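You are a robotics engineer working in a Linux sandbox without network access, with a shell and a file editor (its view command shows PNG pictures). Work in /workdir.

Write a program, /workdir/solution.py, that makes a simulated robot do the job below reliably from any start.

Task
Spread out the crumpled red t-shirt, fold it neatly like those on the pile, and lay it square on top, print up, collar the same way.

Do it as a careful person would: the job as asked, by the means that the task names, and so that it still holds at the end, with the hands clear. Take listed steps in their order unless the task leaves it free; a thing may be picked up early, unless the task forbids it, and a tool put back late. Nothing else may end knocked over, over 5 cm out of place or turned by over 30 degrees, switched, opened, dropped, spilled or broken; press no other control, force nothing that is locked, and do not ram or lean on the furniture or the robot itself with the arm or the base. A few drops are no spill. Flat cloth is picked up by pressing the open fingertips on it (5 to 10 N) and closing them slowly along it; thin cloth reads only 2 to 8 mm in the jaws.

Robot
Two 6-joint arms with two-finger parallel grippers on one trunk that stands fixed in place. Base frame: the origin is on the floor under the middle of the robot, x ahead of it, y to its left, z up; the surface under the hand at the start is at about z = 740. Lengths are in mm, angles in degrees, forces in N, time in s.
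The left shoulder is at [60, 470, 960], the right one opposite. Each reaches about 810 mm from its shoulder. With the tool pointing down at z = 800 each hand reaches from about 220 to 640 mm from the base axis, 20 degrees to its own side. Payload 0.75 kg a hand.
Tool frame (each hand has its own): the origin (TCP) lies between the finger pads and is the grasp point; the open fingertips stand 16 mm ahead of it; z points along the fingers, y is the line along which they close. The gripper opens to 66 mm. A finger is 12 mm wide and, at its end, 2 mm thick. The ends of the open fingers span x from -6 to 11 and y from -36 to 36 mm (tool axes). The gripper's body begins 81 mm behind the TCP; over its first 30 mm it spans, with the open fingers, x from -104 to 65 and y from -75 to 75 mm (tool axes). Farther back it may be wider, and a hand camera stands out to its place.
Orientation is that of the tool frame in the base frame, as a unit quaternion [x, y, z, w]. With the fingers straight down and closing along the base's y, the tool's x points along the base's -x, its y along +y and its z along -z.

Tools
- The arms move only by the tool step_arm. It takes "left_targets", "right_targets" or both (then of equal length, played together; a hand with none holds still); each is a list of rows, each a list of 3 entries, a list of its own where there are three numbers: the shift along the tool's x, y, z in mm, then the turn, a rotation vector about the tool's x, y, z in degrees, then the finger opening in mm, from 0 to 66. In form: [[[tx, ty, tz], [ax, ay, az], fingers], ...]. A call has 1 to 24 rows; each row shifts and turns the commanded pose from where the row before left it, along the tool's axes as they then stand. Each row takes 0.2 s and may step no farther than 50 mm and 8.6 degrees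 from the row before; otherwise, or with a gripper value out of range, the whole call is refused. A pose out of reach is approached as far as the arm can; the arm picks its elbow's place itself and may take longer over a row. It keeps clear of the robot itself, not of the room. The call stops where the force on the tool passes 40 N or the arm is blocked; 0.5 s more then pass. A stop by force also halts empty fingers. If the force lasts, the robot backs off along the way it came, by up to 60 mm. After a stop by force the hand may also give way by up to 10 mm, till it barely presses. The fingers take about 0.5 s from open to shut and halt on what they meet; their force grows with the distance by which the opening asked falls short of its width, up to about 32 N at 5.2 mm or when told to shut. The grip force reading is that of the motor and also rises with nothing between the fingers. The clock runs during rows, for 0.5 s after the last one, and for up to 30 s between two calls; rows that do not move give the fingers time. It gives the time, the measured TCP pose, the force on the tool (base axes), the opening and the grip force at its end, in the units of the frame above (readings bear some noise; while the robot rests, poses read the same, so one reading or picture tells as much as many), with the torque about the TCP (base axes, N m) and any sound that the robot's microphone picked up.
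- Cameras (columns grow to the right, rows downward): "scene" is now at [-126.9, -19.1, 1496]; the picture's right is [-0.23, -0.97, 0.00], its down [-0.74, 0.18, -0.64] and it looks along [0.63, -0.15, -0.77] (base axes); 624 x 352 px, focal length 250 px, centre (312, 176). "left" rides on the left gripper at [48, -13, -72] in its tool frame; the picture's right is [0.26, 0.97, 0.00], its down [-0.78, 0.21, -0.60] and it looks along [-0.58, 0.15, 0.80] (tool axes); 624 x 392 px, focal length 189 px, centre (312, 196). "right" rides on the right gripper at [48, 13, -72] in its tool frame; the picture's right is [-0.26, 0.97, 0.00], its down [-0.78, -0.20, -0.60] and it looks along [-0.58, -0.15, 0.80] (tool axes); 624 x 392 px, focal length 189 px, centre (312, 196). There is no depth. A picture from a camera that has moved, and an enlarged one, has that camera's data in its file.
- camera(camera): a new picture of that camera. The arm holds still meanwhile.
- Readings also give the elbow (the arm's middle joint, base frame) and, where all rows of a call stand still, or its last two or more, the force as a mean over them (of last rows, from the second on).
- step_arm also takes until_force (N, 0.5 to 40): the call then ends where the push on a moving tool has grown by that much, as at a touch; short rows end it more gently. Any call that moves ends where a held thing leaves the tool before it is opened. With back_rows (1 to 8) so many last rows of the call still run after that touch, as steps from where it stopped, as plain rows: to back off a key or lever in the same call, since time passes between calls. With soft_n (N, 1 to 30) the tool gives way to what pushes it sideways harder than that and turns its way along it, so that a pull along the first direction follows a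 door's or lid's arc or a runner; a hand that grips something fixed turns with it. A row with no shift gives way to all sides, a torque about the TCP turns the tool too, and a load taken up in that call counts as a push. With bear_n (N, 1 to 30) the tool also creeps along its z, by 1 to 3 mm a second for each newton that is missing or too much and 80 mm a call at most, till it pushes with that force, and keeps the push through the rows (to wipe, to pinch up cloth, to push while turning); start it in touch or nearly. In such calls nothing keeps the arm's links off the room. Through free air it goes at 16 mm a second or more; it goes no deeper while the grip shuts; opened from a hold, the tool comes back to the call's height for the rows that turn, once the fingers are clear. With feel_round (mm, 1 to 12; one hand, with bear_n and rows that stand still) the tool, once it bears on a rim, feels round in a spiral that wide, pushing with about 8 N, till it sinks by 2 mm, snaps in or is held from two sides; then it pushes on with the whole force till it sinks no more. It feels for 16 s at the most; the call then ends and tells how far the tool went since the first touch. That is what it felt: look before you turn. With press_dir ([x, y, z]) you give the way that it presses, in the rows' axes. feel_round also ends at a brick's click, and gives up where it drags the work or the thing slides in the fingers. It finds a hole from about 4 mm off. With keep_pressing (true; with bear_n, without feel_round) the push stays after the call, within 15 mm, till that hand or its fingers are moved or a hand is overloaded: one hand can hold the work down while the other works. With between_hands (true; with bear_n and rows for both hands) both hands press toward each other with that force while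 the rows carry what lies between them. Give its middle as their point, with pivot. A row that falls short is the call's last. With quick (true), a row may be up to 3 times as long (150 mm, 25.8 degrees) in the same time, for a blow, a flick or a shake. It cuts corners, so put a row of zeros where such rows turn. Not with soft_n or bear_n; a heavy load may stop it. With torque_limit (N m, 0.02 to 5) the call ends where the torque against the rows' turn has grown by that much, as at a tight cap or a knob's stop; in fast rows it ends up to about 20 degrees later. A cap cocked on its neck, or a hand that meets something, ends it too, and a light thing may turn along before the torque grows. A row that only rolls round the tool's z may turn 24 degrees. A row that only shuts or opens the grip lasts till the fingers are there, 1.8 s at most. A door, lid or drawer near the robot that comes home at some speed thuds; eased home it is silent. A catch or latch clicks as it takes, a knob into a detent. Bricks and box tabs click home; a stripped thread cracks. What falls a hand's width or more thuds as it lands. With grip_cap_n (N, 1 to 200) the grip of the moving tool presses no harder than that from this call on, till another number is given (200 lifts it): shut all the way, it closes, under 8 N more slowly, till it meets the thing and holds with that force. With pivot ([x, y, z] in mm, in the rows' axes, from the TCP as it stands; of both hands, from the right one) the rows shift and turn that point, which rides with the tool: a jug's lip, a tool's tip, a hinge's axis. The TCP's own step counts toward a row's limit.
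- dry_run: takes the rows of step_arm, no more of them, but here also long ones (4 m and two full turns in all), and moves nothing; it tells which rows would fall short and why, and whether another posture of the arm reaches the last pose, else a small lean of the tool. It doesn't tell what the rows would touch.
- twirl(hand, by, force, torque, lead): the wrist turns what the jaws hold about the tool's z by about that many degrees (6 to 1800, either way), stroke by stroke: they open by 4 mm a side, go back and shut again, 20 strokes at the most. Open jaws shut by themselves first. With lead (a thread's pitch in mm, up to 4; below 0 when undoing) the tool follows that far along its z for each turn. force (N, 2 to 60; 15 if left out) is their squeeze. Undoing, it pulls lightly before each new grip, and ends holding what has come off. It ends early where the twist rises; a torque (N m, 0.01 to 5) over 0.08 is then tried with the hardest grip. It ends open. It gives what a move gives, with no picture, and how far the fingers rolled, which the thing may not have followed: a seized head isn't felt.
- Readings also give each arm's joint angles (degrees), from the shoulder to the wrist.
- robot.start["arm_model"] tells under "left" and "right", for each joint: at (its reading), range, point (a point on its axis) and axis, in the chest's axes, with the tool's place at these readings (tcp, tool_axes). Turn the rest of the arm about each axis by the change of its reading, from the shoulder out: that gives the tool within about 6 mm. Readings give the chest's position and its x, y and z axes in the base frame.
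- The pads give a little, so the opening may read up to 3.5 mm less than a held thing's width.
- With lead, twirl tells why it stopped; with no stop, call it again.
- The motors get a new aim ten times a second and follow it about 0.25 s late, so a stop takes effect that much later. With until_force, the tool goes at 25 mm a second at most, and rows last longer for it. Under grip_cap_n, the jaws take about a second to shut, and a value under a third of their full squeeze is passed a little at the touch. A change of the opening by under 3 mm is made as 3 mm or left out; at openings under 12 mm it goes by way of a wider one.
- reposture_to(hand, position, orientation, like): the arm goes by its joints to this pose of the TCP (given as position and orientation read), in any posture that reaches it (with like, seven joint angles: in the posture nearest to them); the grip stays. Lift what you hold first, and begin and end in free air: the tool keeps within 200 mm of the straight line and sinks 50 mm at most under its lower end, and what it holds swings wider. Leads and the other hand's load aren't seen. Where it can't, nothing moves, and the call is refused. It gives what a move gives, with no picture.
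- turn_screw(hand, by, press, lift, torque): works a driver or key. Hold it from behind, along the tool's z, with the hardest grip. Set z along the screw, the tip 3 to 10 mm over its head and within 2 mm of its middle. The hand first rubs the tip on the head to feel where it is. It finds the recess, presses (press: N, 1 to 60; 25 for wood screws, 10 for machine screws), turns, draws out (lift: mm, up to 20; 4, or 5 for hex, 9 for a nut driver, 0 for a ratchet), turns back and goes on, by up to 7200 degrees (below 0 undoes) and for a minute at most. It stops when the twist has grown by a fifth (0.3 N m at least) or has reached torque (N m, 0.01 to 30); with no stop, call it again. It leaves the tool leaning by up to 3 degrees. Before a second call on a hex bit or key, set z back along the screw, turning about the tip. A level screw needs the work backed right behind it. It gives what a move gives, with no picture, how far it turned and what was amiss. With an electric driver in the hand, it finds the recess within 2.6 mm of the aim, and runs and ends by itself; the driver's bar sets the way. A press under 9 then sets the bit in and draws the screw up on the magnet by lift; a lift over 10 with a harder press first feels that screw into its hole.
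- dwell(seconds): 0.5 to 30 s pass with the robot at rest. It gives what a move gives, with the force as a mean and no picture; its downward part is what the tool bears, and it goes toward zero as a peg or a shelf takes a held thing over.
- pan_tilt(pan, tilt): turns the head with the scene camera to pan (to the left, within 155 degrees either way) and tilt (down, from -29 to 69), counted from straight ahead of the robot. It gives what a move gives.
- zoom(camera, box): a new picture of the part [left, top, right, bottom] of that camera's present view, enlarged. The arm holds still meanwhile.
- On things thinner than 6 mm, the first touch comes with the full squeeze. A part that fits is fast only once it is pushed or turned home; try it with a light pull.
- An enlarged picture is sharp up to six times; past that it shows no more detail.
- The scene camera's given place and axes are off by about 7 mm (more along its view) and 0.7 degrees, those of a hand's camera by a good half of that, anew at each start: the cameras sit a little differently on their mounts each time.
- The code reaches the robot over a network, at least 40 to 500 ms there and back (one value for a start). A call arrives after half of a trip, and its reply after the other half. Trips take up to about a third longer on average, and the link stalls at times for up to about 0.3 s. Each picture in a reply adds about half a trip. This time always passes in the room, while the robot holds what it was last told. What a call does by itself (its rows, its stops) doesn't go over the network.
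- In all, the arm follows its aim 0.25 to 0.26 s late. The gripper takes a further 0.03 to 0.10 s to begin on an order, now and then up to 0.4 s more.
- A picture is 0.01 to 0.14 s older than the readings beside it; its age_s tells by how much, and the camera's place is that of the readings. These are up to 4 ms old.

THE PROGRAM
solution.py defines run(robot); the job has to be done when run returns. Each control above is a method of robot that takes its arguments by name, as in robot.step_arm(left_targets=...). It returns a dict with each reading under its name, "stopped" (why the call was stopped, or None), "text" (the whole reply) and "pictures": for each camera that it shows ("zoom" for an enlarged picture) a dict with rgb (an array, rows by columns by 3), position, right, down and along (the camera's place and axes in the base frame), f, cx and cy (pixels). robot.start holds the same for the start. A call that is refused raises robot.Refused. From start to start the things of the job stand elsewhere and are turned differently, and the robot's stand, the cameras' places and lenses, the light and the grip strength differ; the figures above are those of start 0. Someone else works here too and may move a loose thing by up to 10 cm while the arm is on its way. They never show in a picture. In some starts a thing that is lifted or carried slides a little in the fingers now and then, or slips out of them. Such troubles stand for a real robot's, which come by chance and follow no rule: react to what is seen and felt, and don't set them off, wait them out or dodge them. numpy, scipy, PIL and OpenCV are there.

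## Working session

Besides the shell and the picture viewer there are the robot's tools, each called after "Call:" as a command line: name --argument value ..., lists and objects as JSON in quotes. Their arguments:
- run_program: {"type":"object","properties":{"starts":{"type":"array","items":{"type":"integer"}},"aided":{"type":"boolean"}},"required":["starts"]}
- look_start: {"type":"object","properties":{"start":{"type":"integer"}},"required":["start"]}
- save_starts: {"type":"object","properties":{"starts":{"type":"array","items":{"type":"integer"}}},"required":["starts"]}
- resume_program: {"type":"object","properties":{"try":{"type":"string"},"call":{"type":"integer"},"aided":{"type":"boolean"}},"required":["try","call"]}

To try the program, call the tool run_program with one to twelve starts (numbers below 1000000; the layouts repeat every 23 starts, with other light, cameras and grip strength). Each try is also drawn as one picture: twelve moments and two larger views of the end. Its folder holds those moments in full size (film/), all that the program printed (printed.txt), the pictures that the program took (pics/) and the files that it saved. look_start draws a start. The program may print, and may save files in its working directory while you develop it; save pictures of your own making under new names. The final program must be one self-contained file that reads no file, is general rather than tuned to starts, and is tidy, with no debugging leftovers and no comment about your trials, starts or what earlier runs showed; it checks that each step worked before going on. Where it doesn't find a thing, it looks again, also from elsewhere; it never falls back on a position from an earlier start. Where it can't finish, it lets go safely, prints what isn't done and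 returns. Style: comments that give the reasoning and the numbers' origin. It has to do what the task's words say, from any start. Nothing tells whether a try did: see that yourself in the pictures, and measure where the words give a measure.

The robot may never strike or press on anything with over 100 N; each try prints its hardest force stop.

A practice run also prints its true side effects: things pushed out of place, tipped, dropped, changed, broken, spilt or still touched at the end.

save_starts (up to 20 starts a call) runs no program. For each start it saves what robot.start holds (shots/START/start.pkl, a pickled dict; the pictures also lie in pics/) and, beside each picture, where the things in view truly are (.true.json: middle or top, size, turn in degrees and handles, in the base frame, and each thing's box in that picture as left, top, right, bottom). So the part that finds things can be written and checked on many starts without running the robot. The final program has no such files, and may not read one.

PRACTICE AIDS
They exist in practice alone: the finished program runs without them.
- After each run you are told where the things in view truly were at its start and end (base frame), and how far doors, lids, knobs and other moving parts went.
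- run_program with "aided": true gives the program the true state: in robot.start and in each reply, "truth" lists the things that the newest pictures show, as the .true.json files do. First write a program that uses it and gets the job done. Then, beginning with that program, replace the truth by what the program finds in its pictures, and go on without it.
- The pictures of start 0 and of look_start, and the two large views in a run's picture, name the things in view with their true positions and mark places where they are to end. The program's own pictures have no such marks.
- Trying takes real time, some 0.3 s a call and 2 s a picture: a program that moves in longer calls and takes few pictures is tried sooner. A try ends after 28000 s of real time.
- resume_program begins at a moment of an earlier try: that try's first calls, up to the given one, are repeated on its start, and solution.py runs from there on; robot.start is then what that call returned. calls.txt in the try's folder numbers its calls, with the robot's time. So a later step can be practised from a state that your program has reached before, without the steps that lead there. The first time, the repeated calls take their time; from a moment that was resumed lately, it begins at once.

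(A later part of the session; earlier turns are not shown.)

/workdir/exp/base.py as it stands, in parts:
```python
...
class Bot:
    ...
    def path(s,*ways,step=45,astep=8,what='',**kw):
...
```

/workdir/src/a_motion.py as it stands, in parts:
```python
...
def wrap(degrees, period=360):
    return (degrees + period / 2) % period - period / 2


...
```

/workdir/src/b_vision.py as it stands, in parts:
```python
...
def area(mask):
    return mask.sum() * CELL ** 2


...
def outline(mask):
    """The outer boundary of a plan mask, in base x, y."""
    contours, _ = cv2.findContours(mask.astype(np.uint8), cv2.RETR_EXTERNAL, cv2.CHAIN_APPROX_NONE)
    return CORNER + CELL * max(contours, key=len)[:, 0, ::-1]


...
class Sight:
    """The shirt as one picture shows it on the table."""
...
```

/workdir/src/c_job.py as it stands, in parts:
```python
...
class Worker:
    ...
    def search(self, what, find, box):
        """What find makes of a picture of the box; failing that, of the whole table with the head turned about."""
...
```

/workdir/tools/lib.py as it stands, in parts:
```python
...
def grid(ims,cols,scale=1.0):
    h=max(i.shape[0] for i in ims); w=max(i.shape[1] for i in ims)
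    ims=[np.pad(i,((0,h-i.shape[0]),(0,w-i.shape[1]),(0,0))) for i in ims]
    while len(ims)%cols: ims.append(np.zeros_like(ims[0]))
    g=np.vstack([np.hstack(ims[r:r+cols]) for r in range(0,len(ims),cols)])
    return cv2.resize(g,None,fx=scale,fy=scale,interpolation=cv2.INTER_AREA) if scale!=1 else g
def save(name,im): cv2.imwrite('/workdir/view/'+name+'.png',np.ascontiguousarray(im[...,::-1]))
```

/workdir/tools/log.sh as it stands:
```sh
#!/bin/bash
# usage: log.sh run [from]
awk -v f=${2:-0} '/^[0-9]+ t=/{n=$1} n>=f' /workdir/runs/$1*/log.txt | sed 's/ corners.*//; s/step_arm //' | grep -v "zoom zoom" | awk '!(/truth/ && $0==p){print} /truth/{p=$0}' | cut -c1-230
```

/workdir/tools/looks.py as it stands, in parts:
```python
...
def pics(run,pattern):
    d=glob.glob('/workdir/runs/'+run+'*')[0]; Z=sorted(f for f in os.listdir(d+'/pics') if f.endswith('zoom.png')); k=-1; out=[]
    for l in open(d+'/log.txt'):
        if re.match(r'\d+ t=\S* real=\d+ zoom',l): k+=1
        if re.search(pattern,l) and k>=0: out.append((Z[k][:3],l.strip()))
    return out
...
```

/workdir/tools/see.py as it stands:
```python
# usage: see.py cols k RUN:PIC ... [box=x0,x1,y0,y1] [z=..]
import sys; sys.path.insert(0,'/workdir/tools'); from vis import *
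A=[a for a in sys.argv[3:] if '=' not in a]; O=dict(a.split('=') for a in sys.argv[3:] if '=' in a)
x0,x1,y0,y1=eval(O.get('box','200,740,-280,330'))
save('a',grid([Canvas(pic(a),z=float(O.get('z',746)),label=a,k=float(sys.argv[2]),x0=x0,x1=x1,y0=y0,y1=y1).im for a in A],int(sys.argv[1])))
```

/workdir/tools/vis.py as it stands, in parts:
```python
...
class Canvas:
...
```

View /workdir/view/b.png

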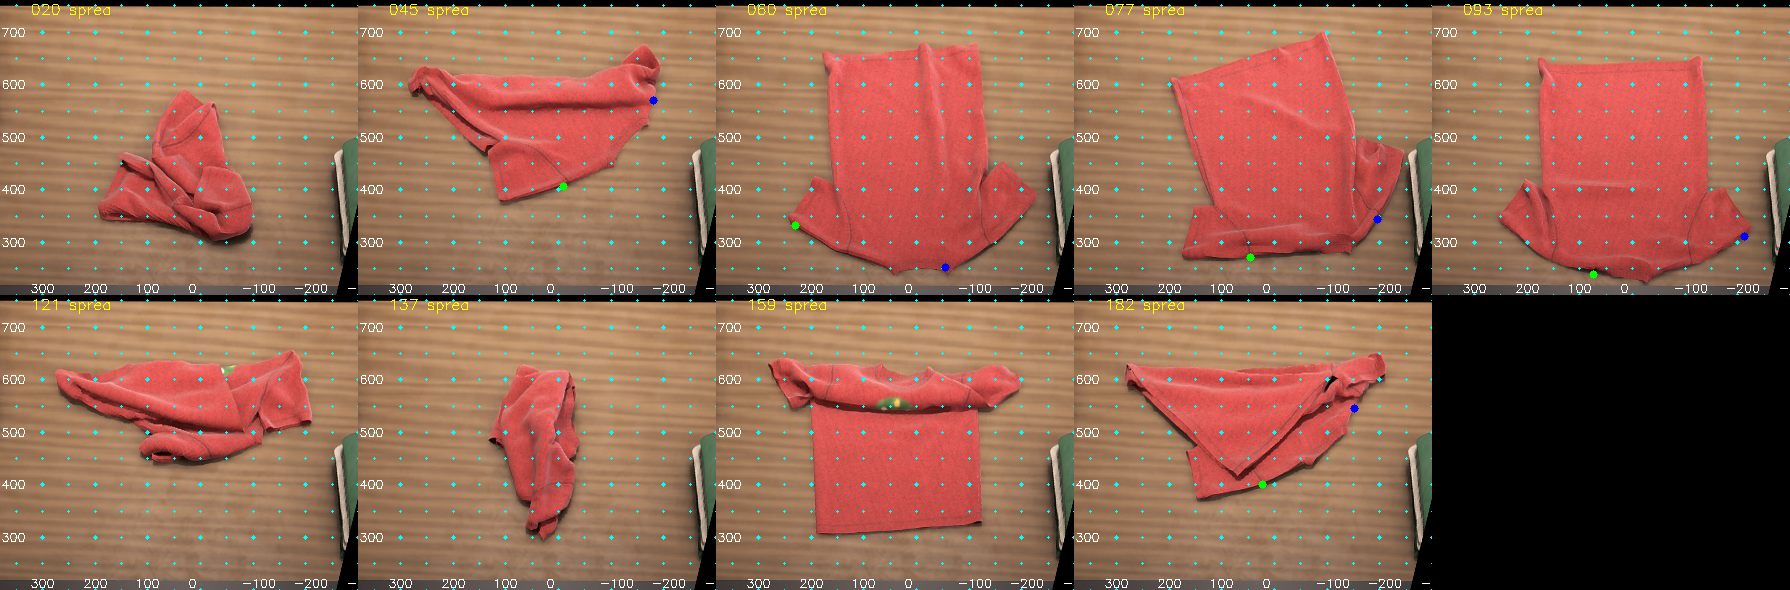

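View /workdir/view/a.png

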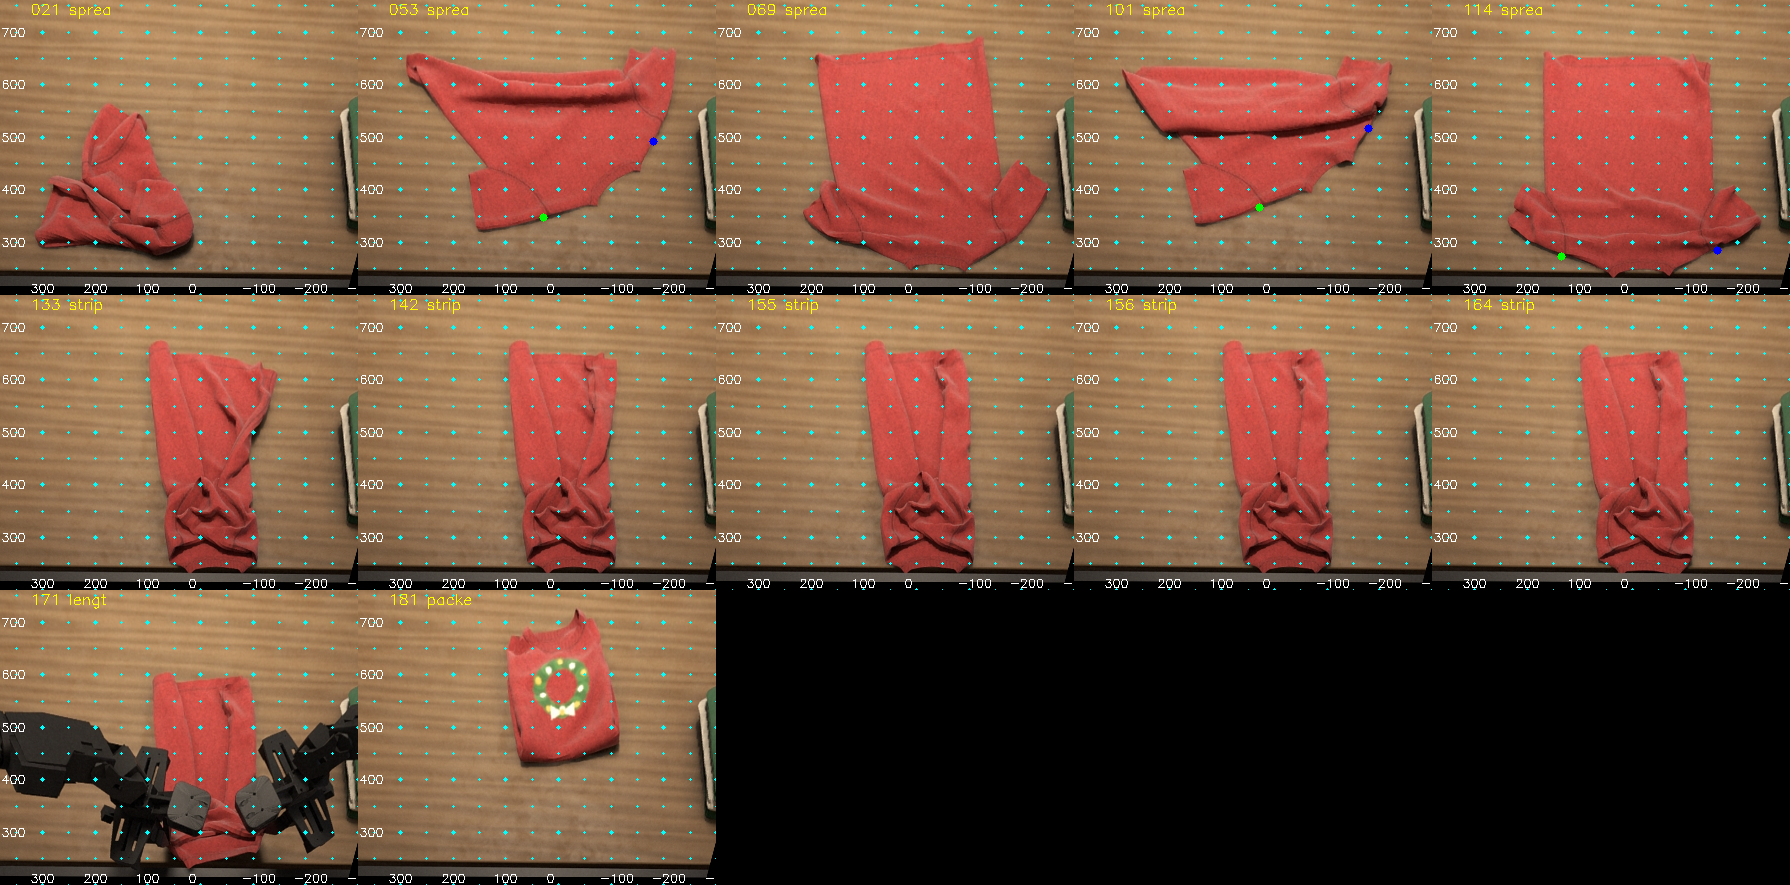

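```bash
cd /workdir && tools/log.sh 042_start12 122 | grep -v "widths" | cut -c1-200; tools/log.sh 042_start12 | grep -B1 -A4 "move_pile" | head -20
```

```text
122 t=215.5 real=7 press_and_shut<pinch | r [625, -80, 763] F[8, 2, 11] gap 29.8/0
     truth [[626, 78, 747], [617, -57, 750], [323, 20, 776], [323, -58, 760]] neck [232, -30, 742] open 0.5 top 788.0
123 t=216.9 real=14 press_and_shut<pinch | r [623, -78, 760] F[-13, -6, 12] gap 2.0/10
     truth [[626, 82, 747], [621, -59, 750], [324, 19, 776], [324, -59, 759]] neck [232, -30, 742] open 0.5 top 787.0
124 t=218.8 real=15 carry<turn_over | r [619, -46, 767] F[4, 2, 3] gap 1.7/10
     truth [[627, 79, 747], [612, -31, 747], [323, 20, 776], [324, -59, 760]] neck [232, -30, 742] open 0.49 top 787.0
125 t=220.8 real=16 wipe_off<tuck_hem | r [612, -50, 772] F[19, 9, -5] gap 23.7/0
     truth [[626, 78, 747], [608, -35, 748], [323, 20, 776], [324, -59, 760]] neck [232, -30, 742] open 0.49 top 787.0
126 t=225.0 real=9 step_aside<wipe_off | r [307, -477, 979] F[7, 0, 1] gap 39.8/0
strip [651.   4.] -175.5 length 426.0 top 92.0 all 98.0
strip [651.   4.] -175.5 length 426.0 top 92.0 all 97.0
demand the sides are not folded in neatly True
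129 t=230.6 real=4 pinch<fold_in_half | l [260, 51, 792] F[0, 2, 3] gap 35.1/0 | r [270, -104, 796] F[-1, -2, 3] gap 34.7/0
131 t=232.1 real=5 press_and_shut<pinch | l [257, 49, 751] F[1, 1, 8] gap 35.1/0 | r [271, -102, 756] F[-1, -10, 23] gap 35.8/4
     truth [[626, 78, 747], [608, -35, 748], [324, 20, 775], [324, -59, 760]] neck [231, -30, 742] open 0.49 top 788.0
132 t=233.3 real=11 press_and_shut<pinch | l [258, 47, 752] F[-1, 1, 3] gap 3.4/33 | r [268, -102, 756] F[1, 2, -1] gap 30.1/0
    !! stopped in row 3 (right hand): the force on the tool passed its limit at 55 N (the readings are from after the stop); the commanded pose is now the measured one ['stopped in row 3 (right hand):
     truth [[617, 80, 748], [606, -35, 748], [312, 17, 774], [309, -59, 758]] neck [225, -30, 742] open 0.49 top 783.0
SETBACK fold_in_half a move ended early: stopped in row 3 (right hand): the force on the tool passed its limit at 55 N (the readings are from after the stop); the commanded pose is now the measured on
133 t=234.4 real=12 let_go<set_down | l [258, 48, 752] F[1, -1, 2] gap 30.4/0 | r [268, -102, 756] F[0, 2, 0] gap 30.1/0
     truth [[617, 80, 748], [607, -34, 748], [317, 14, 774], [311, -60, 758]] neck [226, -29, 742] open 0.49 top 784.0
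134 t=239.6 real=12 step_aside<let_go | l [290, 474, 976] F[-6, 0, -5] gap 40.5/0 | r [302, -477, 978] F[-7, 1, -5] gap 40.0/0
     truth [[617, 80, 748], [607, -34, 748], [316, 15, 774], [312, -61, 758]] neck [225, -30, 742] open 0.5 top 784.0
strip [645.   1.] -175.5 length 421.0 top 95.0 all 100.0
demand the sides are not folded in neatly True
136 t=244.8 real=5 pinch<fold_in_half | l [256, 56, 791] F[0, 0, 4] gap 35.4/0 | r [269, -111, 791] F[0, -2, 3] gap 35.0/0
138 t=246.4 real=4 press_and_shut<pinch | l [256, 54, 751] F[-4, 7, 12] gap 35.1/0 | r [269, -108, 756] F[0, -8, 20] gap 36.3/3
     truth [[617, 80, 748], [607, -34, 748], [317, 15, 774], [311, -61, 758]] neck [225, -30, 742] open 0.5 top 784.0
139 t=247.8 real=13 press_and_shut<pinch | l [258, 52, 752] F[-2, 4, 12] gap 3.1/33 | r [270, -106, 756] F[-2, -4, 15] gap 3.1/33
     truth [[615, 78, 748], [608, -33, 749], [310, 12, 773], [306, -65, 757]] neck [223, -32, 750] open 0.49 top 782.0
140 t=249.4 real=14 carry<fold_in_half | l [209, 47, 856] F[4, -9, -4] gap 2.9/33 | r [236, -107, 857] F[6, 9, -3] gap 2.9/33
     truth [[558, 66, 747], [552, -38, 749], [283, 15, 806], [268, -56, 805]] neck [187, -35, 845] open 0.47 top 872.0
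     truth [[558, 66, 747], [552, -38, 749], [284, 15, 807], [268, -56, 806]] neck [188, -34, 846] open 0.47 top 873.0
length back 39.97646877666671 hem [594.66277964  -0.72433264] end [622.57735176   1.46122525]
142 t=251.3 real=12 carry<steer | l [304, 62, 868] F[-5, 7, 0] gap 2.9/33 | r [329, -105, 867] F[-7, -6, 0] gap 2.9/33
     truth [[558, 66, 747], [552, -39, 749], [378, 6, 778], [345, -47, 802]] neck [289, -25, 870] open 0.36 top 885.0
143 t=252.9 real=15 carry<steer | l [440, 67, 865] F[-7, 8, -1] gap 2.9/33 | r [465, -94, 863] F[-10, -7, 0] gap 2.9/33
     truth [[558, 66, 747], [555, -44, 749], [453, 14, 751], [454, -41, 789]] neck [426, -17, 860] open 0.28 top 885.0
144 t=254.2 real=11 carry<steer | l [544, 77, 862] F[-11, 9, -1] gap 2.9/33 | r [571, -87, 861] F[-16, -9, -1] gap 2.8/33
     truth [[558, 67, 747], [558, -47, 749], [553, 22, 747], [552, -33, 788]] neck [535, -7, 864] open 0.22 top 888.0
145 t=255.5 real=11 carry<steer | l [577, 79, 824] F[-16, 10, 0] gap 2.9/33 | r [601, -84, 824] F[-19, -11, 0] gap 2.8/34
     truth [[558, 67, 747], [560, -47, 749], [553, 22, 745], [565, -32, 760]] neck [566, -3, 826] open 0.26 top 851.0
146 t=256.9 real=10 carry<steer | l [597, 80, 794] F[1, -1, 3] gap 2.9/33 | r [626, -79, 795] F[2, 1, 2] gap 2.8/33
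     truth [[559, 67, 747], [567, -44, 747], [555, 24, 745], [573, -30, 750]] neck [587, 0, 795] open 0.27 top 824.0
147 t=258.1 real=7 carry<steer | l [610, 83, 762] F[4, -3, 3] gap 2.9/34 | r [635, -79, 763] F[-1, 0, 4] gap 2.8/33
     truth [[560, 67, 746], [569, -43, 747], [556, 24, 745], [575, -29, 750]] neck [602, 3, 777] open 0.27 top 795.0
148 t=259.9 real=11 wipe_off<fold_in_half | l [644, 97, 777] F[-8, 5, -2] gap 23.9/0 | r [668, -88, 763] F[-1, 0, -4] gap 23.8/0
     truth [[562, 67, 747], [573, -41, 748], [558, 26, 745], [578, -26, 753]] neck [664, 13, 742] open 0.32 top 783.0
149 t=263.7 real=10 step_aside<wipe_off | l [297, 474, 978] F[8, -1, 1] gap 40.0/0 | r [309, -476, 977] F[9, 0, 2] gap 39.8/0
     truth [[562, 67, 747], [573, -41, 748], [558, 26, 745], [578, -26, 753]] neck [664, 14, 742] open 0.32 top 783.0
packet [555.  -4.] 12.0 [193. 245.] out 6.07810703220477 print 3524.0
demand the packet is not neat True
pile at [ 430. -359.] 4
152 t=268.6 real=3 move_pile<lay_on_pile | r [445, -495, 772] F[2, -1, 3] gap 65.8/0
153 t=271.1 real=2 move_pile<lay_on_pile | r [443, -491, 753] F[0, 1, -1] gap 65.8/0
    !! stopped in row 9 (right hand): the force on the tool passed its limit at 40 N (the readings are from after the stop); the commanded pose is now the measured one ['stopped in row 9 (right hand):
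154 t=275.2 real=3 step_aside<move_pile | r [307, -477, 975] F[4, -1, -3] gap 39.8/0
pile at [ 430. -359.] 4
156 t=279.8 real=3 move_pile<lay_on_pile | r [450, -496, 781] F[2, -2, 3] gap 65.8/0
157 t=282.3 real=2 move_pile<lay_on_pile | r [448, -493, 751] F[-2, 2, 0] gap 65.8/0
    !! stopped in row 9 (right hand): the force on the tool passed its limit at 40 N (the readings are from after the stop); the commanded pose is now the measured one ['stopped in row 9 (right hand):
pile at [ 425. -287.] 0
13 t=20.4 real=3 move_pile<make_room | r [433, -161, 781] F[2, 2, 3] gap 65.9/0
14 t=23.9 real=9 move_pile<make_room | r [432, -236, 761] F[-9, -9, 3] gap 65.9/0
15 t=28.0 real=4 move_pile<make_room | r [307, -473, 976] F[5, 0, -2] gap 40.0/0
pile at [ 430. -359.] 4
chain left 55 196 283
chain right 73 194 274
spread None area 0.36 print 0.0
--
pile at [ 430. -359.] 4
152 t=268.6 real=3 move_pile<lay_on_pile | r [445, -495, 772] F[2, -1, 3] gap 65.8/0
153 t=271.1 real=2 move_pile<lay_on_pile | r [443, -491, 753] F[0, 1, -1] gap 65.8/0
    !! stopped in row 9 (right hand): the force on the tool passed its limit at 40 N (the readings are from after the stop); the commanded pose is now the measured one ['stopped in row 9 (right hand): the force on the tool passed 
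154 t=275.2 real=3 step_aside<move_pile | r [307, -477, 975] F[4, -1, -3] gap 39.8/0
pile at [ 430. -359.] 4
156 t=279.8 real=3 move_pile<lay_on_pile | r [450, -496, 781] F[2, -2, 3] gap 65.8/0
157 t=282.3 real=2 move_pile<lay_on_pile | r [448, -493, 751] F[-2, 2, 0] gap 65.8/0
    !! stopped in row 9 (right hand): the force on the tool passed its limit at 40 N (the readings are from after the stop); the commanded pose is now the measured one ['stopped in row 9 (right hand): the force on the tool passed 
```

View /workdir/runs/042_start12/film.png

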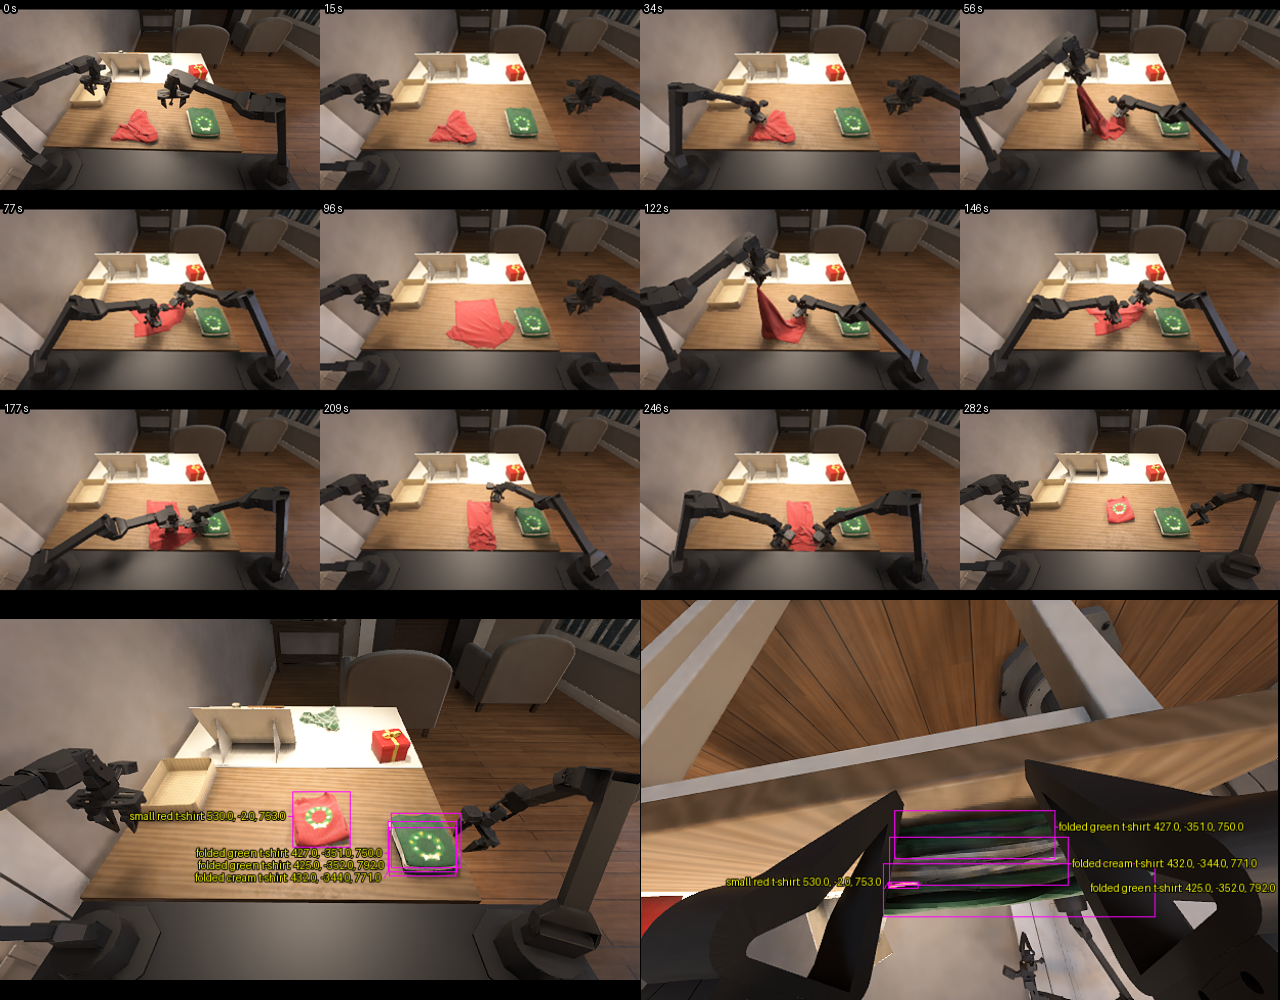

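```bash
cd /workdir && python - <<'EOF'
import re,glob,numpy as np
for d in sorted(glob.glob('runs/03[278]*')+glob.glob('runs/04*')):
    L=[l for l in open(d+'/log.txt') if re.match(r'\d+ t=',l)]
    out={'l':[],'r':[]}; seq=[]
    for i,l in enumerate(L):
        if 'press_and_shut' in l: seq.append(l)
        elif seq:
            pre=[x for x in L[:i-len(seq)] if 'step_arm' in x][-1]
            for h in 'lr':
                M=[re.search(r'\| '+h+r' \[(.*?)\] F\[(.*?)\] gap (\S+)/(\S+)',x) for x in [pre]+seq]
                if M[1] and M[0]:
                    P=[eval(m.group(1)) for m in M if m]; F=[eval(m.group(2))[2] for m in M if m]
                    r=np.hypot(P[-1][0]-60,P[-1][1]-(470 if h=='l' else -470))
                    out[h].append('r%d z%s F%s'%(r,'>'.join(str(p[2]-740) for p in P[1:]),'>'.join(map(str,F))))
            seq=[]
    print(d)
    for h in 'lr': print('  ',h,' | '.join(sorted(out[h])))
EOF
```

```text
runs/032_start6
   l r474 z4>3 F3>6>10 | r618 z35 F3>3
   r r326 z51 F5>4 | r634 z1>1 F3>6>11
runs/032_start7
   l r345 z3>2>2 F3>4>14>18 | r353 z3>3 F4>7>17 | r362 z4>2>1 F4>4>12>23 | r365 z2>1 F3>10>0 | r366 z2>1>1 F3>3>21>-1 | r366 z2>1>1 F4>4>16>23 | r367 z2>1 F4>10>0 | r367 z2>2>1 F4>4>17>-1 | r368 z2>1 F3>7>18 | r369 z2>1 F3>9>-2 | r372 z3>2>1 F3>4>16>-1 | r375 z2>1>1 F3>4>16>0 | r510 z4>4 F4>11>14 | r612 z3>3 F4>8>12 | r655 z4>4 F3>9>11 | r676 z6>5 F3>8>12 | r678 z5>5>4 F3>5>12>12 | r680 z7>6 F4>8>9 | r684 z8>7>7 F4>6>12>12 | r686 z6>6 F3>8>11
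   r r437 z5>5 F3>12>15 | r444 z5>5 F4>10>13 | r450 z5>4>4 F4>9>11>12 | r478 z4>3 F3>9>12 | r513 z5>5 F2>8>10 | r514 z5>5 F3>10>11 | r522 z5>5 F4>11>8 | r523 z5>5>5 F4>10>13>10 | r523 z6>6>5 F4>10>13>3 | r525 z6>5>5 F3>11>10>3 | r526 z6>6 F2>8>3 | r527 z4>4 F3>11>11 | r528 z6>6 F3>11>4 | r529 z6>5>5 F2>8>11>10 | r540 z5>5 F4>9>12 | r592 z5>5 F2>12>6 | r608 z4>4 F3>7>12
runs/037_start10
   l r427 z5>5>4 F3>9>13>10 | r432 z5>4 F3>9>12 | r472 z5>4 F3>9>10 | r473 z5>4 F3>10>9 | r516 z6>6 F3>12>9 | r646 z11>11>8 F3>14>10>9 | r663 z16>16>14 F2>12>11>9 | r693 z6>6>6 F3>8>8>7 | r693 z9 F4>3 | r694 z8 F3>4 | r700 z7>7 F4>9>8 | r701 z7>6 F3>7>8 | r701 z7>6 F3>7>9 | r720 z8>7 F3>9>9 | r722 z8 F4>7 | r724 z8>7 F4>8>8 | r725 z8 F3>7 | r728 z7>7 F2>6>5
   r r399 z2>1>1 F3>3>12>17 | r414 z2>2>2 F4>6>14>14 | r444 z2>2>1 F3>5>11>11 | r451 z2>1 F4>7>9 | r457 z2>2>1 F3>6>9>11 | r625 z2>1>0 F4>6>10>11 | r676 z1>0>0 F2>4>12>8 | r678 z4>2 F3>5>9 | r679 z4 F2>8 | r680 z4>3 F2>7>6 | r681 z4 F4>8 | r684 z3>2 F3>7>8 | r684 z4>3>3 F4>6>9>9 | r686 z4 F2>8 | r687 z5>5 F3>6>11 | r688 z5>4 F2>7>8 | r694 z4>4 F3>7>9 | r698 z6 F3>8
runs/037_start20
   l r334 z4>4 F3>9>12 | r337 z4>4 F5>10>16 | r364 z4>4 F3>7>16 | r366 z4>3 F3>6>14 | r405 z5>5 F3>10>13 | r411 z7>6 F3>14>17 | r414 z4>3 F3>10>10 | r415 z4>4 F4>14>13 | r423 z3>4 F2>8>11 | r432 z4>4 F4>11>13 | r436 z3>4 F3>7>13 | r438 z4>4 F4>11>15 | r443 z3>3 F2>9>13 | r448 z3>3>3 F3>7>9>3 | r449 z4>3>4 F3>8>11>14 | r450 z3>4 F3>9>4 | r456 z4>3>4 F3>9>10>14 | r480 z5>6 F3>12>10 | r482 z5>5 F2>8>12 | r520 z4>3 F4>8>12 | r540 z4>4 F2>9>10 | r543 z5>5>4 F2>7>9>12 | r546 z5>5 F3>9>12 | r547 z5>5 F4>7>12 | r550 z4>4 F3>8>11 | r553 z6>5 F4>9>15 | r556 z4>4 F3>10>13 | r644 z6>6>6 F4>6>12>13 | r650 z7>6 F3>8>9 | r652 z16>8 F3>7>7 | r659 z6>5>4 F4>6>14>10 | r672 z8>6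 F3>8>12 | r691 z4>2 F3>8>10 | r696 z4>3 F3>8>10 | r701 z5>3 F3>8>7 | r706 z4>2 F3>9>10 | r721 z3>2 F4>8>4
   r r417 z2>2>1 F3>3>15>23 | r419 z3>3 F2>8>11 | r420 z2>1 F4>10>1 | r420 z3>3 F2>5>14 | r422 z3>2>2 F3>3>15>0 | r431 z4>4 F3>10>10 | r433 z2>2>2 F3>4>10>13 | r438 z4>4 F3>7>9 | r439 z3>3 F3>8>12 | r450 z3>3 F3>11>12 | r462 z4>4 F3>6>9 | r464 z7>7 F3>17>12 | r479 z4>3>3 F4>6>9>10 | r543 z4>4 F3>10>7 | r603 z4>3 F3>9>13 | r637 z6>6 F3>8>11 | r640 z9>6 F3>10>13 | r648 z8>7 F2>11>8 | r649 z9>8 F2>10>7 | r651 z5>4 F3>7>10 | r667 z8>6 F3>9>10 | r675 z12>8 F1>8>7 | r688 z6>5 F2>7>10 | r689 z6>5 F4>9>10 | r713 z6>6 F4>8>8 | r714 z6>6 F3>7>8 | r715 z4>3 F3>10>8 | r717 z5>5 F3>9>10 | r718 z5>5 F3>7>9 | r719 z9>7 F2>10>9 | r730 z6>6>6 F4>7>9>12
runs/038_start14
   l r428 z7>7 F3>20>5 | r430 z7>6 F2>18>13 | r478 z3>3>3 F3>11>12>11 | r482 z4>3 F2>9>9 | r531 z4>3 F2>10>7 | r537 z4>3 F3>8>11 | r628 z6>6 F2>8>13 | r727 z10>8>9 F3>4>8>9
   r r411 z2>1>2 F3>3>14>12 | r465 z3>2 F3>7>10 | r522 z4>4 F4>7>14 | r525 z4>4 F2>4>1 | r612 z4>3 F3>7>9 | r615 z2>1 F3>7>4 | r641 z4>5 F3>6>13 | r655 z6>0>0 F2>3>10>9
runs/038_start4
   l r370 z5>5 F4>9>14 | r422 z4>4 F3>7>9 | r455 z16 F4>4 | r460 z21 F4>4 | r464 z28 F4>4 | r480 z4>4 F2>9>10 | r582 z4>3 F3>9>12 | r589 z3>3 F3>9>10 | r641 z8>6 F2>10>8 | r648 z6>5 F1>8>10
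   r r393 z4>4 F4>11>14 | r406 z18 F4>4 | r412 z9 F3>23 | r418 z9 F3>15 | r460 z5>3 F4>9>10 | r610 z5>4 F3>10>7 | r616 z5>5>4 F3>5>8>9 | r617 z8>5 F3>9>10 | r653 z3>3 F3>6>13 | r676 z16>13 F3>13>9Traceback (most recent call last):
  File "<stdin>", line 3, in <module>
FileNotFoundError: [Errno 2] No such file or directory: 'runs/040_start4/log.txt'
```

```bash
cd /workdir && cat > tools/press.py <<'EOF'
import re,glob,numpy as np,sys
for d in [glob.glob('/workdir/runs/'+a+'*')[0] for a in sys.argv[1:]]:
    L=[l for l in open(d+'/log.txt') if re.match(r'\d+ t=',l)]
    out={'l':[],'r':[]}; seq=[]
    for i,l in enumerate(L):
        if 'press_and_shut' in l: seq.append(l)
        elif seq:
            pre=[x for x in L[:i-len(seq)] if 'step_arm' in x][-1]
            for h in 'lr':
                M=[re.search(r'\| '+h+r' \[(.*?)\] F\[(.*?)\] gap (\S+)/(\S+)',x) for x in [pre]+seq]
                if M[1] and M[0]:
                    P=[eval(m.group(1)) for m in M if m]; F=[eval(m.group(2))[2] for m in M if m]
                    r=np.hypot(P[-1][0]-60,P[-1][1]-(470 if h=='l' else -470))
                    out[h].append('r%d z%s F%s g%s/%s'%(r,'>'.join(str(p[2]-740) for p in P[1:]),'>'.join(map(str,F)),*[m for m in M if m][-1].group(3,4)))
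            seq=[]
    print(d)
    for h in 'lr': print('  ',h,' | '.join(sorted(out[h])))
EOF
python tools/press.py 041_start8 041_start22 042_start3 042_start12; tools/log.sh 042_start12 | grep -v "truth\|widths\|chain" | sed -n 1,14p | cut -c1-200
```

```text
/workdir/runs/041_start8
   l r380 z5>5>5 F4>10>14>13 g2.6/33 | r395 z5>5>5 F4>9>13>12 g4.1/11 | r399 z6>6>5 F4>13>13>11 g2.2/33 | r405 z6>6>6 F3>18>14>13 g4.4/12 | r407 z7>7 F3>13>12 g2.2/33 | r519 z6>5 F3>12>7 g1.9/33 | r565 z5>5 F3>10>9 g3.3/33 | r565 z9>8>8 F4>13>9>10 g3.3/9 | r687 z9>9 F2>8>10 g4.1/33
   r r370 z3>2>2 F3>4>13>13 g2.2/33 | r417 z2>2>1 F3>5>12>11 g3.3/9 | r465 z1>1>0 F3>3>12>11 g2.6/33 | r486 z2>2 F3>8>11 g2.6/33 | r490 z1>1>1 F4>6>9>10 g4.4/33 | r567 z3>2>2 F3>7>9>10 g3.0/33 | r609 z2>2 F3>6>11 g2.6/33 | r635 z3>2>3 F4>4>13>14 g3.0/33 | r644 z7>6 F3>7>11 g3.7/33
/workdir/runs/041_start22
   l r411 z6>5 F4>8>13 g3.5/26 | r546 z3>3 F3>7>11 g2.0/26 | r578 z3>4 F2>11>10 g4.3/25 | r585 z5>5 F4>8>11 g2.0/26 | r603 z4>3 F3>8>9 g1.7/26 | r609 z3>3 F3>8>10 g0.0/20 | r612 z3>2>2 F3>2>15>12 g0.0/20 | r615 z2>2 F3>8>14 g0.0/20 | r624 z4>4 F3>7>11 g0.6/26 | r647 z6>6 F3>10>9 g2.4/26 | r671 z7>7 F3>11>8 g2.2/26
   r r559 z4>4 F3>8>11 g3.9/26 | r563 z2>2 F3>8>11 g2.4/26 | r582 z4>4 F3>8>9 g1.5/26 | r605 z3>4 F3>7>11 g3.2/26 | r643 z5>5 F3>7>12 g3.6/26 | r657 z4>4 F3>8>12 g2.9/25 | r662 z8>8 F2>6>10 g3.9/26
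/workdir/runs/042_start3
   l r378 z3>3>3>3 F4>7>10>10>11 g4.2/6 | r386 z3>2 F3>6>12 g2.1/21 | r477 z3>3>3>3 F3>13>10>10>9 g3.1/21 | r506 z4>4 F3>8>10 g2.3/21 | r509 z4>3 F2>9>11 g3.4/21 | r549 z3>2 F3>11>10 g6.8/4 | r562 z3>3>2 F4>5>11>11 g2.3/21 | r588 z3>2 F3>9>11 g2.1/21 | r652 z1>1>2>2>2 F2>3>16>9>10>9 g7.0/3
   r r424 z4>4>4>4 F3>9>12>12>13 g7.5/3 | r470 z6>5>5>5 F3>12>10>12>12 g5.7/3 | r554 z5>5 F3>9>12 g2.1/21 | r590 z6>5 F3>11>10 g2.3/21 | r610 z5>5>4 F4>8>10>10 g6.5/11 | r612 z7>6 F4>10>10 g2.3/21 | r618 z6>4 F4>8>10 g3.9/8 | r625 z8>6 F2>13>10 g2.1/21
/workdir/runs/042_start12
   l r371 z5>4 F3>10>11 g2.2/32 | r393 z4>4 F4>14>11 g1.7/33 | r394 z5>4 F4>10>13 g0.0/26 | r462 z11>12 F4>12>12 g3.1/33 | r467 z11>12 F3>8>3 g3.4/33 | r522 z6>6>6 F3>12>10>11 g4.5/4 | r533 z6>5 F4>12>10 g3.4/33 | r650 z9>8 F2>9>11 g1.7/33 | r652 z8>6 F3>8>11 g0.0/26
   r r376 z6>5 F4>12>13 g2.0/33 | r420 z16>16 F3>20>15 g3.1/33 | r422 z16>16 F3>23>-1 g30.1/0 | r544 z5>5>5 F3>13>12>13 g4.8/7 | r564 z6>6 F3>13>10 g5.7/12 | r605 z9>8 F3>14>8 g2.2/33 | r610 z9>7 F2>14>10 g0.4/33 | r617 z9>8 F4>14>9 g1.5/33 | r620 z9>7 F4>14>9 g0.0/26 | r647 z6>5 F2>9>11 g0.8/33 | r683 z22>19 F3>12>10 g0.0/26 | r686 z23>20 F2>11>12 g2.0/10
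1 t=1.2 real=1 pan_tilt turn_head<prepare
2 t= real=1 camera turn_head<prepare
3 t=4.6 real=3 step_aside<prepare | l [302, 470, 979] F[7, -1, 3] gap 40.0/0 | r [300, -469, 976] F[8, 0, 3] gap 40.0/0
5 t=8.4 real=4 calibrate<prepare | l [311, 83, 839] F[-3, 4, 3] gap 0.0/26 | r [310, -82, 844] F[-2, -3, 3] gap 0.0/26
7 t=11.0 real=2 calibrate<prepare | l [556, 80, 837] F[-10, 6, 2] gap 0.0/26 | r [556, -79, 839] F[-12, -7, 2] gap 0.0/26
calibrated 4 [-0.37 -1.12 -0.3 ] {'left': array([ 7., -6.,  0.]), 'right': array([-7.,  6.,  0.])}
9 t=15.1 real=4 step_aside<calibrate | l [298, 473, 980] F[8, -1, 2] gap 40.0/0 | r [310, -473, 976] F[8, 0, 3] gap 40.0/0
pile at [ 426. -287.] 0
pile [ 425.51903077 -286.88638464] 0.5 near 244.0
pile at [ 425. -287.] 0
13 t=20.4 real=3 move_pile<make_room | r [433, -161, 781] F[2, 2, 3] gap 65.9/0
14 t=23.9 real=9 move_pile<make_room | r [432, -236, 761] F[-9, -9, 3] gap 65.9/0
15 t=28.0 real=4 move_pile<make_room | r [307, -473, 976] F[5, 0, -2] gap 40.0/0
pile at [ 430. -359.] 4
```

```bash
cd /workdir && grep truth runs/042_start12/log.txt | tail -1; python tools/see.py 3 0.6 042_start12:164 042_start12:171 042_start12:181 box=220,740,-150,150; python - <<'EOF'
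import json,glob
print(open(glob.glob('/workdir/shots/12/pics/*scene.true.json')[0]).read()[:2500])
EOF
```

```text
     truth [[562, 67, 747], [573, -41, 748], [558, 26, 745], [578, -26, 753]] neck [664, 14, 742] open 0.32 top 783.0 corners [[674, -59, 752], [629, 96, 750], [413, 71, 754], [451, -110, 754]]
{"time_s": 0.0, "things": [{"name": "small red t-shirt", "centre": [362.0, 142.0, 753.0], "corners": [[543.0, 179.0, 743.0], [277.0, 303.0, 746.0], [273.0, 27.0, 763.0], [509.0, 108.0, 743.0]], "top_z": 788.0, "own_corners": [[393.0, 280.0, 757.0], [287.0, 129.0, 741.0], [535.0, 189.0, 744.0], [394.0, 106.0, 756.0]], "lies_open": 0.34, "neck": [392.0, 117.0, 750.0], "box": [216, 193, 309, 262]}, {"name": "folded green t-shirt", "centre": [420.0, -281.0, 792.0], "size": [189.0, 229.0, 21.0], "yaw": -90.0, "tilt": 0, "foot_top_z": [782.0, 802.0], "box": [366, 190, 430, 244]}, {"name": "folded cream t-shirt", "centre": [428.0, -275.0, 771.0], "size": [189.0, 229.0, 21.0], "yaw": -89.0, "tilt": 0, "foot_top_z": [758.0, 783.0], "box": [363, 196, 426, 247]}, {"name": "folded green t-shirt", "centre": [420.0, -283.0, 750.0], "size": [189.0, 229.0, 21.0], "yaw": -91.0, "tilt": 0, "foot_top_z": [738.0, 762.0], "box": [368, 219, 425, 252]}, {"name": "low laundry basket", "centre": [690.0, 570.0, 777.0], "size": [225.0, 295.0, 75.0], "yaw": -87.0, "tilt": 0, "foot_top_z": [740.0, 815.0], "box": [136, 133, 216, 192]}]}
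```

View /workdir/view/a.png

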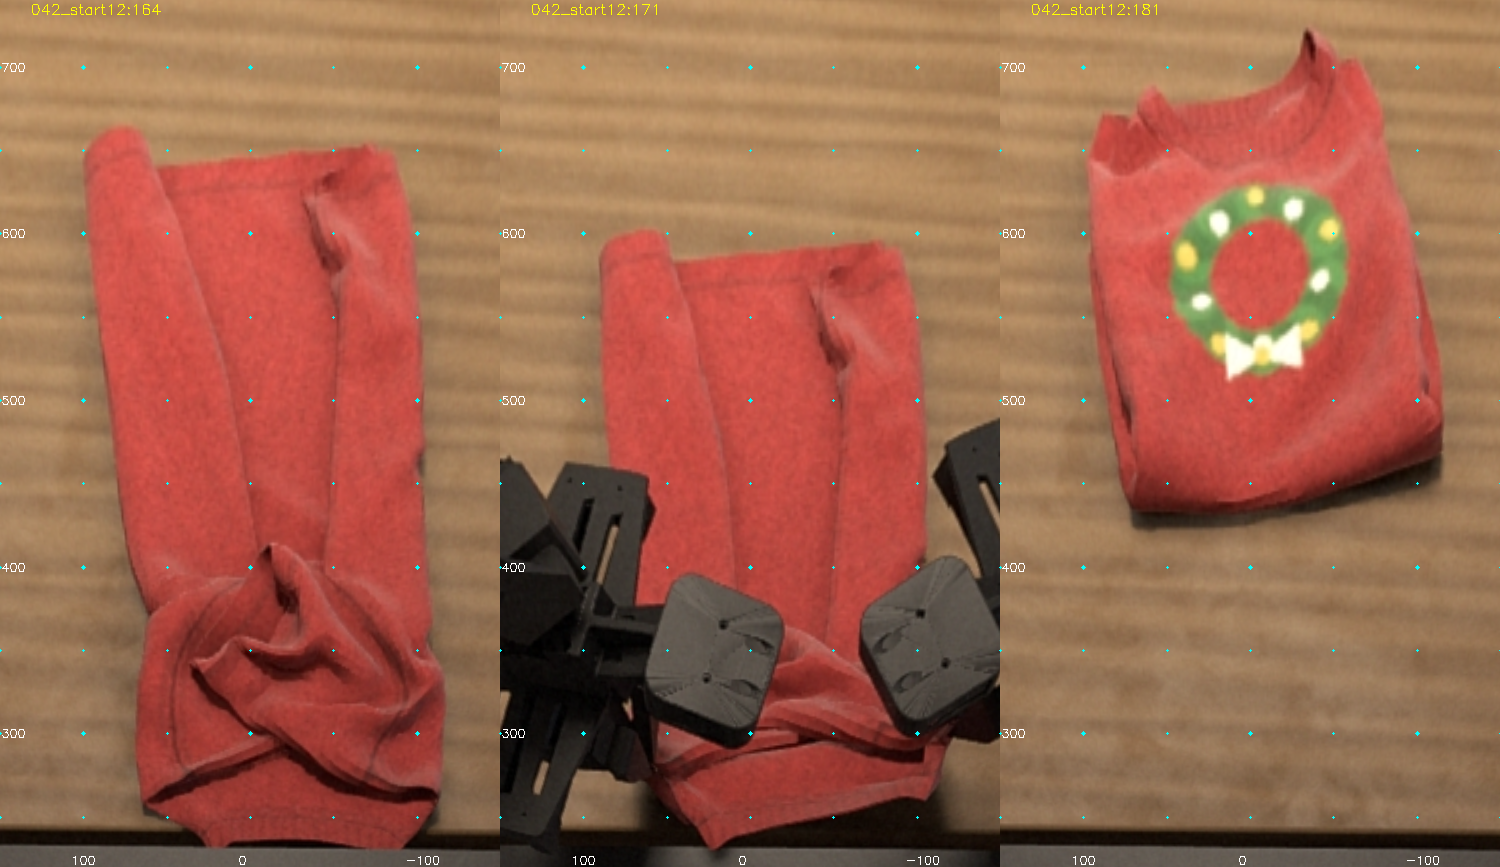

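```bash
cd /workdir && cat > tools/neck.py <<'EOF'
import sys; sys.path.insert(0,'/workdir/tools'); from looks import *
from scipy import ndimage
A=[]
for a in sys.argv[1:]:
    A+=[a] if ':' in a else [a+':'+n for n,l in pics(a,'^spread')]
ims=[]
for a in A:
    p=pic(a); g=S.Sight(p); ar=S.area(g.mask)/S.FLAT_AREA
    if ar<0.45: continue
    edge=ndimage.gaussian_filter1d(S.outline(g.mask),1.2,axis=0,mode='wrap')
    if cv2.contourArea(edge.astype(np.float32), oriented=True) < 0: edge=edge[::-1]
    gone=np.r_[0,np.cumsum(np.linalg.norm(np.diff(edge,axis=0),axis=1))]
    s0=gone[np.argmin(edge[:,0])]; ss=(s0+np.arange(-460,461,2))%gone[-1]
    E=np.c_[np.interp(ss,gone,edge[:,0]),np.interp(ss,gone,edge[:,1])]
    def turn(k):
        d=np.roll(E,-k,0)-E; h=np.degrees(np.arctan2(d[:,1],d[:,0])); return S.wrap(h-np.roll(h,k))
    sp=np.minimum(turn(5)-0.6*np.maximum(turn(16),0),40); sp[:16]=sp[-16:]=0
    best=max(((min(sp[i],sp[i+d])+0.3*max(sp[i],sp[i+d]),i,d) for d in range(49,64) for i in range(len(E)-d) if np.linalg.norm(E[i]-E[i+d])>90 and E[i+d//2][0]<edge[:,0].max()-150))
    _,i,d=best
    print(a,'area %.2f'%ar,'score %.0f'%best[0],'%.0f %.0f'%(sp[i],sp[i+d]),2*d,round(np.linalg.norm(E[i]-E[i+d])))
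    c=Canvas(p,label=a+' %.0f'%best[0],k=2.3,x1=760,y0=-280,y1=330)
    c.dot(E[i],(0,255,0),3); c.dot(E[i+d],(0,0,255),3)
    ims.append(c.im)
save('a',grid(ims,7))
EOF
python tools/neck.py 038_start4 038_start14 041_start8 041_start22 042_start3 042_start12
```

```text
038_start4:046 area 0.65 score 32 23 31 98 97
038_start4:061 area 0.94 score 36 24 40 108 103
038_start4:075 area 0.98 score 21 10 36 126 105
038_start4:150 area 0.47 score 11 9 9 98 97
038_start4:170 area 0.68 score 36 40 24 114 110
038_start14:045 area 0.67 score 32 29 24 100 99
038_start14:060 area 0.85 score 20 15 17 104 102
038_start14:082 area 0.66 score 28 21 23 102 100
038_start14:095 area 0.95 score 49 40 37 112 110
041_start8:046 area 0.65 score 15 5 35 114 108
041_start8:062 area 0.94 score 36 30 27 98 95
041_start8:078 area 0.88 score 27 33 17 110 104
041_start8:092 area 0.74 score 35 33 25 112 97
041_start8:114 area 0.58 score 38 29 30 98 97
041_start8:127 area 0.99 score 41 31 32 104 102
041_start8:141 area 1.00 score 44 36 33 106 103
041_start22:044 area 0.50 score 25 30 16 122 115
041_start22:081 area 0.73 score 12 11 8 108 105
041_start22:102 area 0.54 score 10 3 23 114 113
041_start22:119 area 0.54 score 24 22 18 124 118
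041_start22:141 area 0.52 score 14 16 9 120 114
041_start22:154 area 0.80 score 15 8 21 110 93
041_start22:176 area 0.59 score 17 28 8 114 112
041_start22:195 area 0.57 score 21 24 13 116 110
042_start3:045 area 0.53 score 31 23 25 108 105
042_start3:060 area 0.95 score 37 27 32 108 106
042_start3:077 area 0.90 score 21 9 39 100 98
042_start3:093 area 0.97 score 24 17 22 112 112
042_start3:121 area 0.45 score 18 8 32 110 109
042_start3:159 area 0.75 score 15 15 11 112 113
042_start3:182 area 0.54 score 28 24 21 98 97
042_start12:053 area 0.73 score 37 26 36 112 106
042_start12:069 area 0.97 score 40 30 31 110 108
042_start12:101 area 0.67 score 46 40 34 104 97
042_start12:114 area 0.96 score 36 32 26 126 123
```

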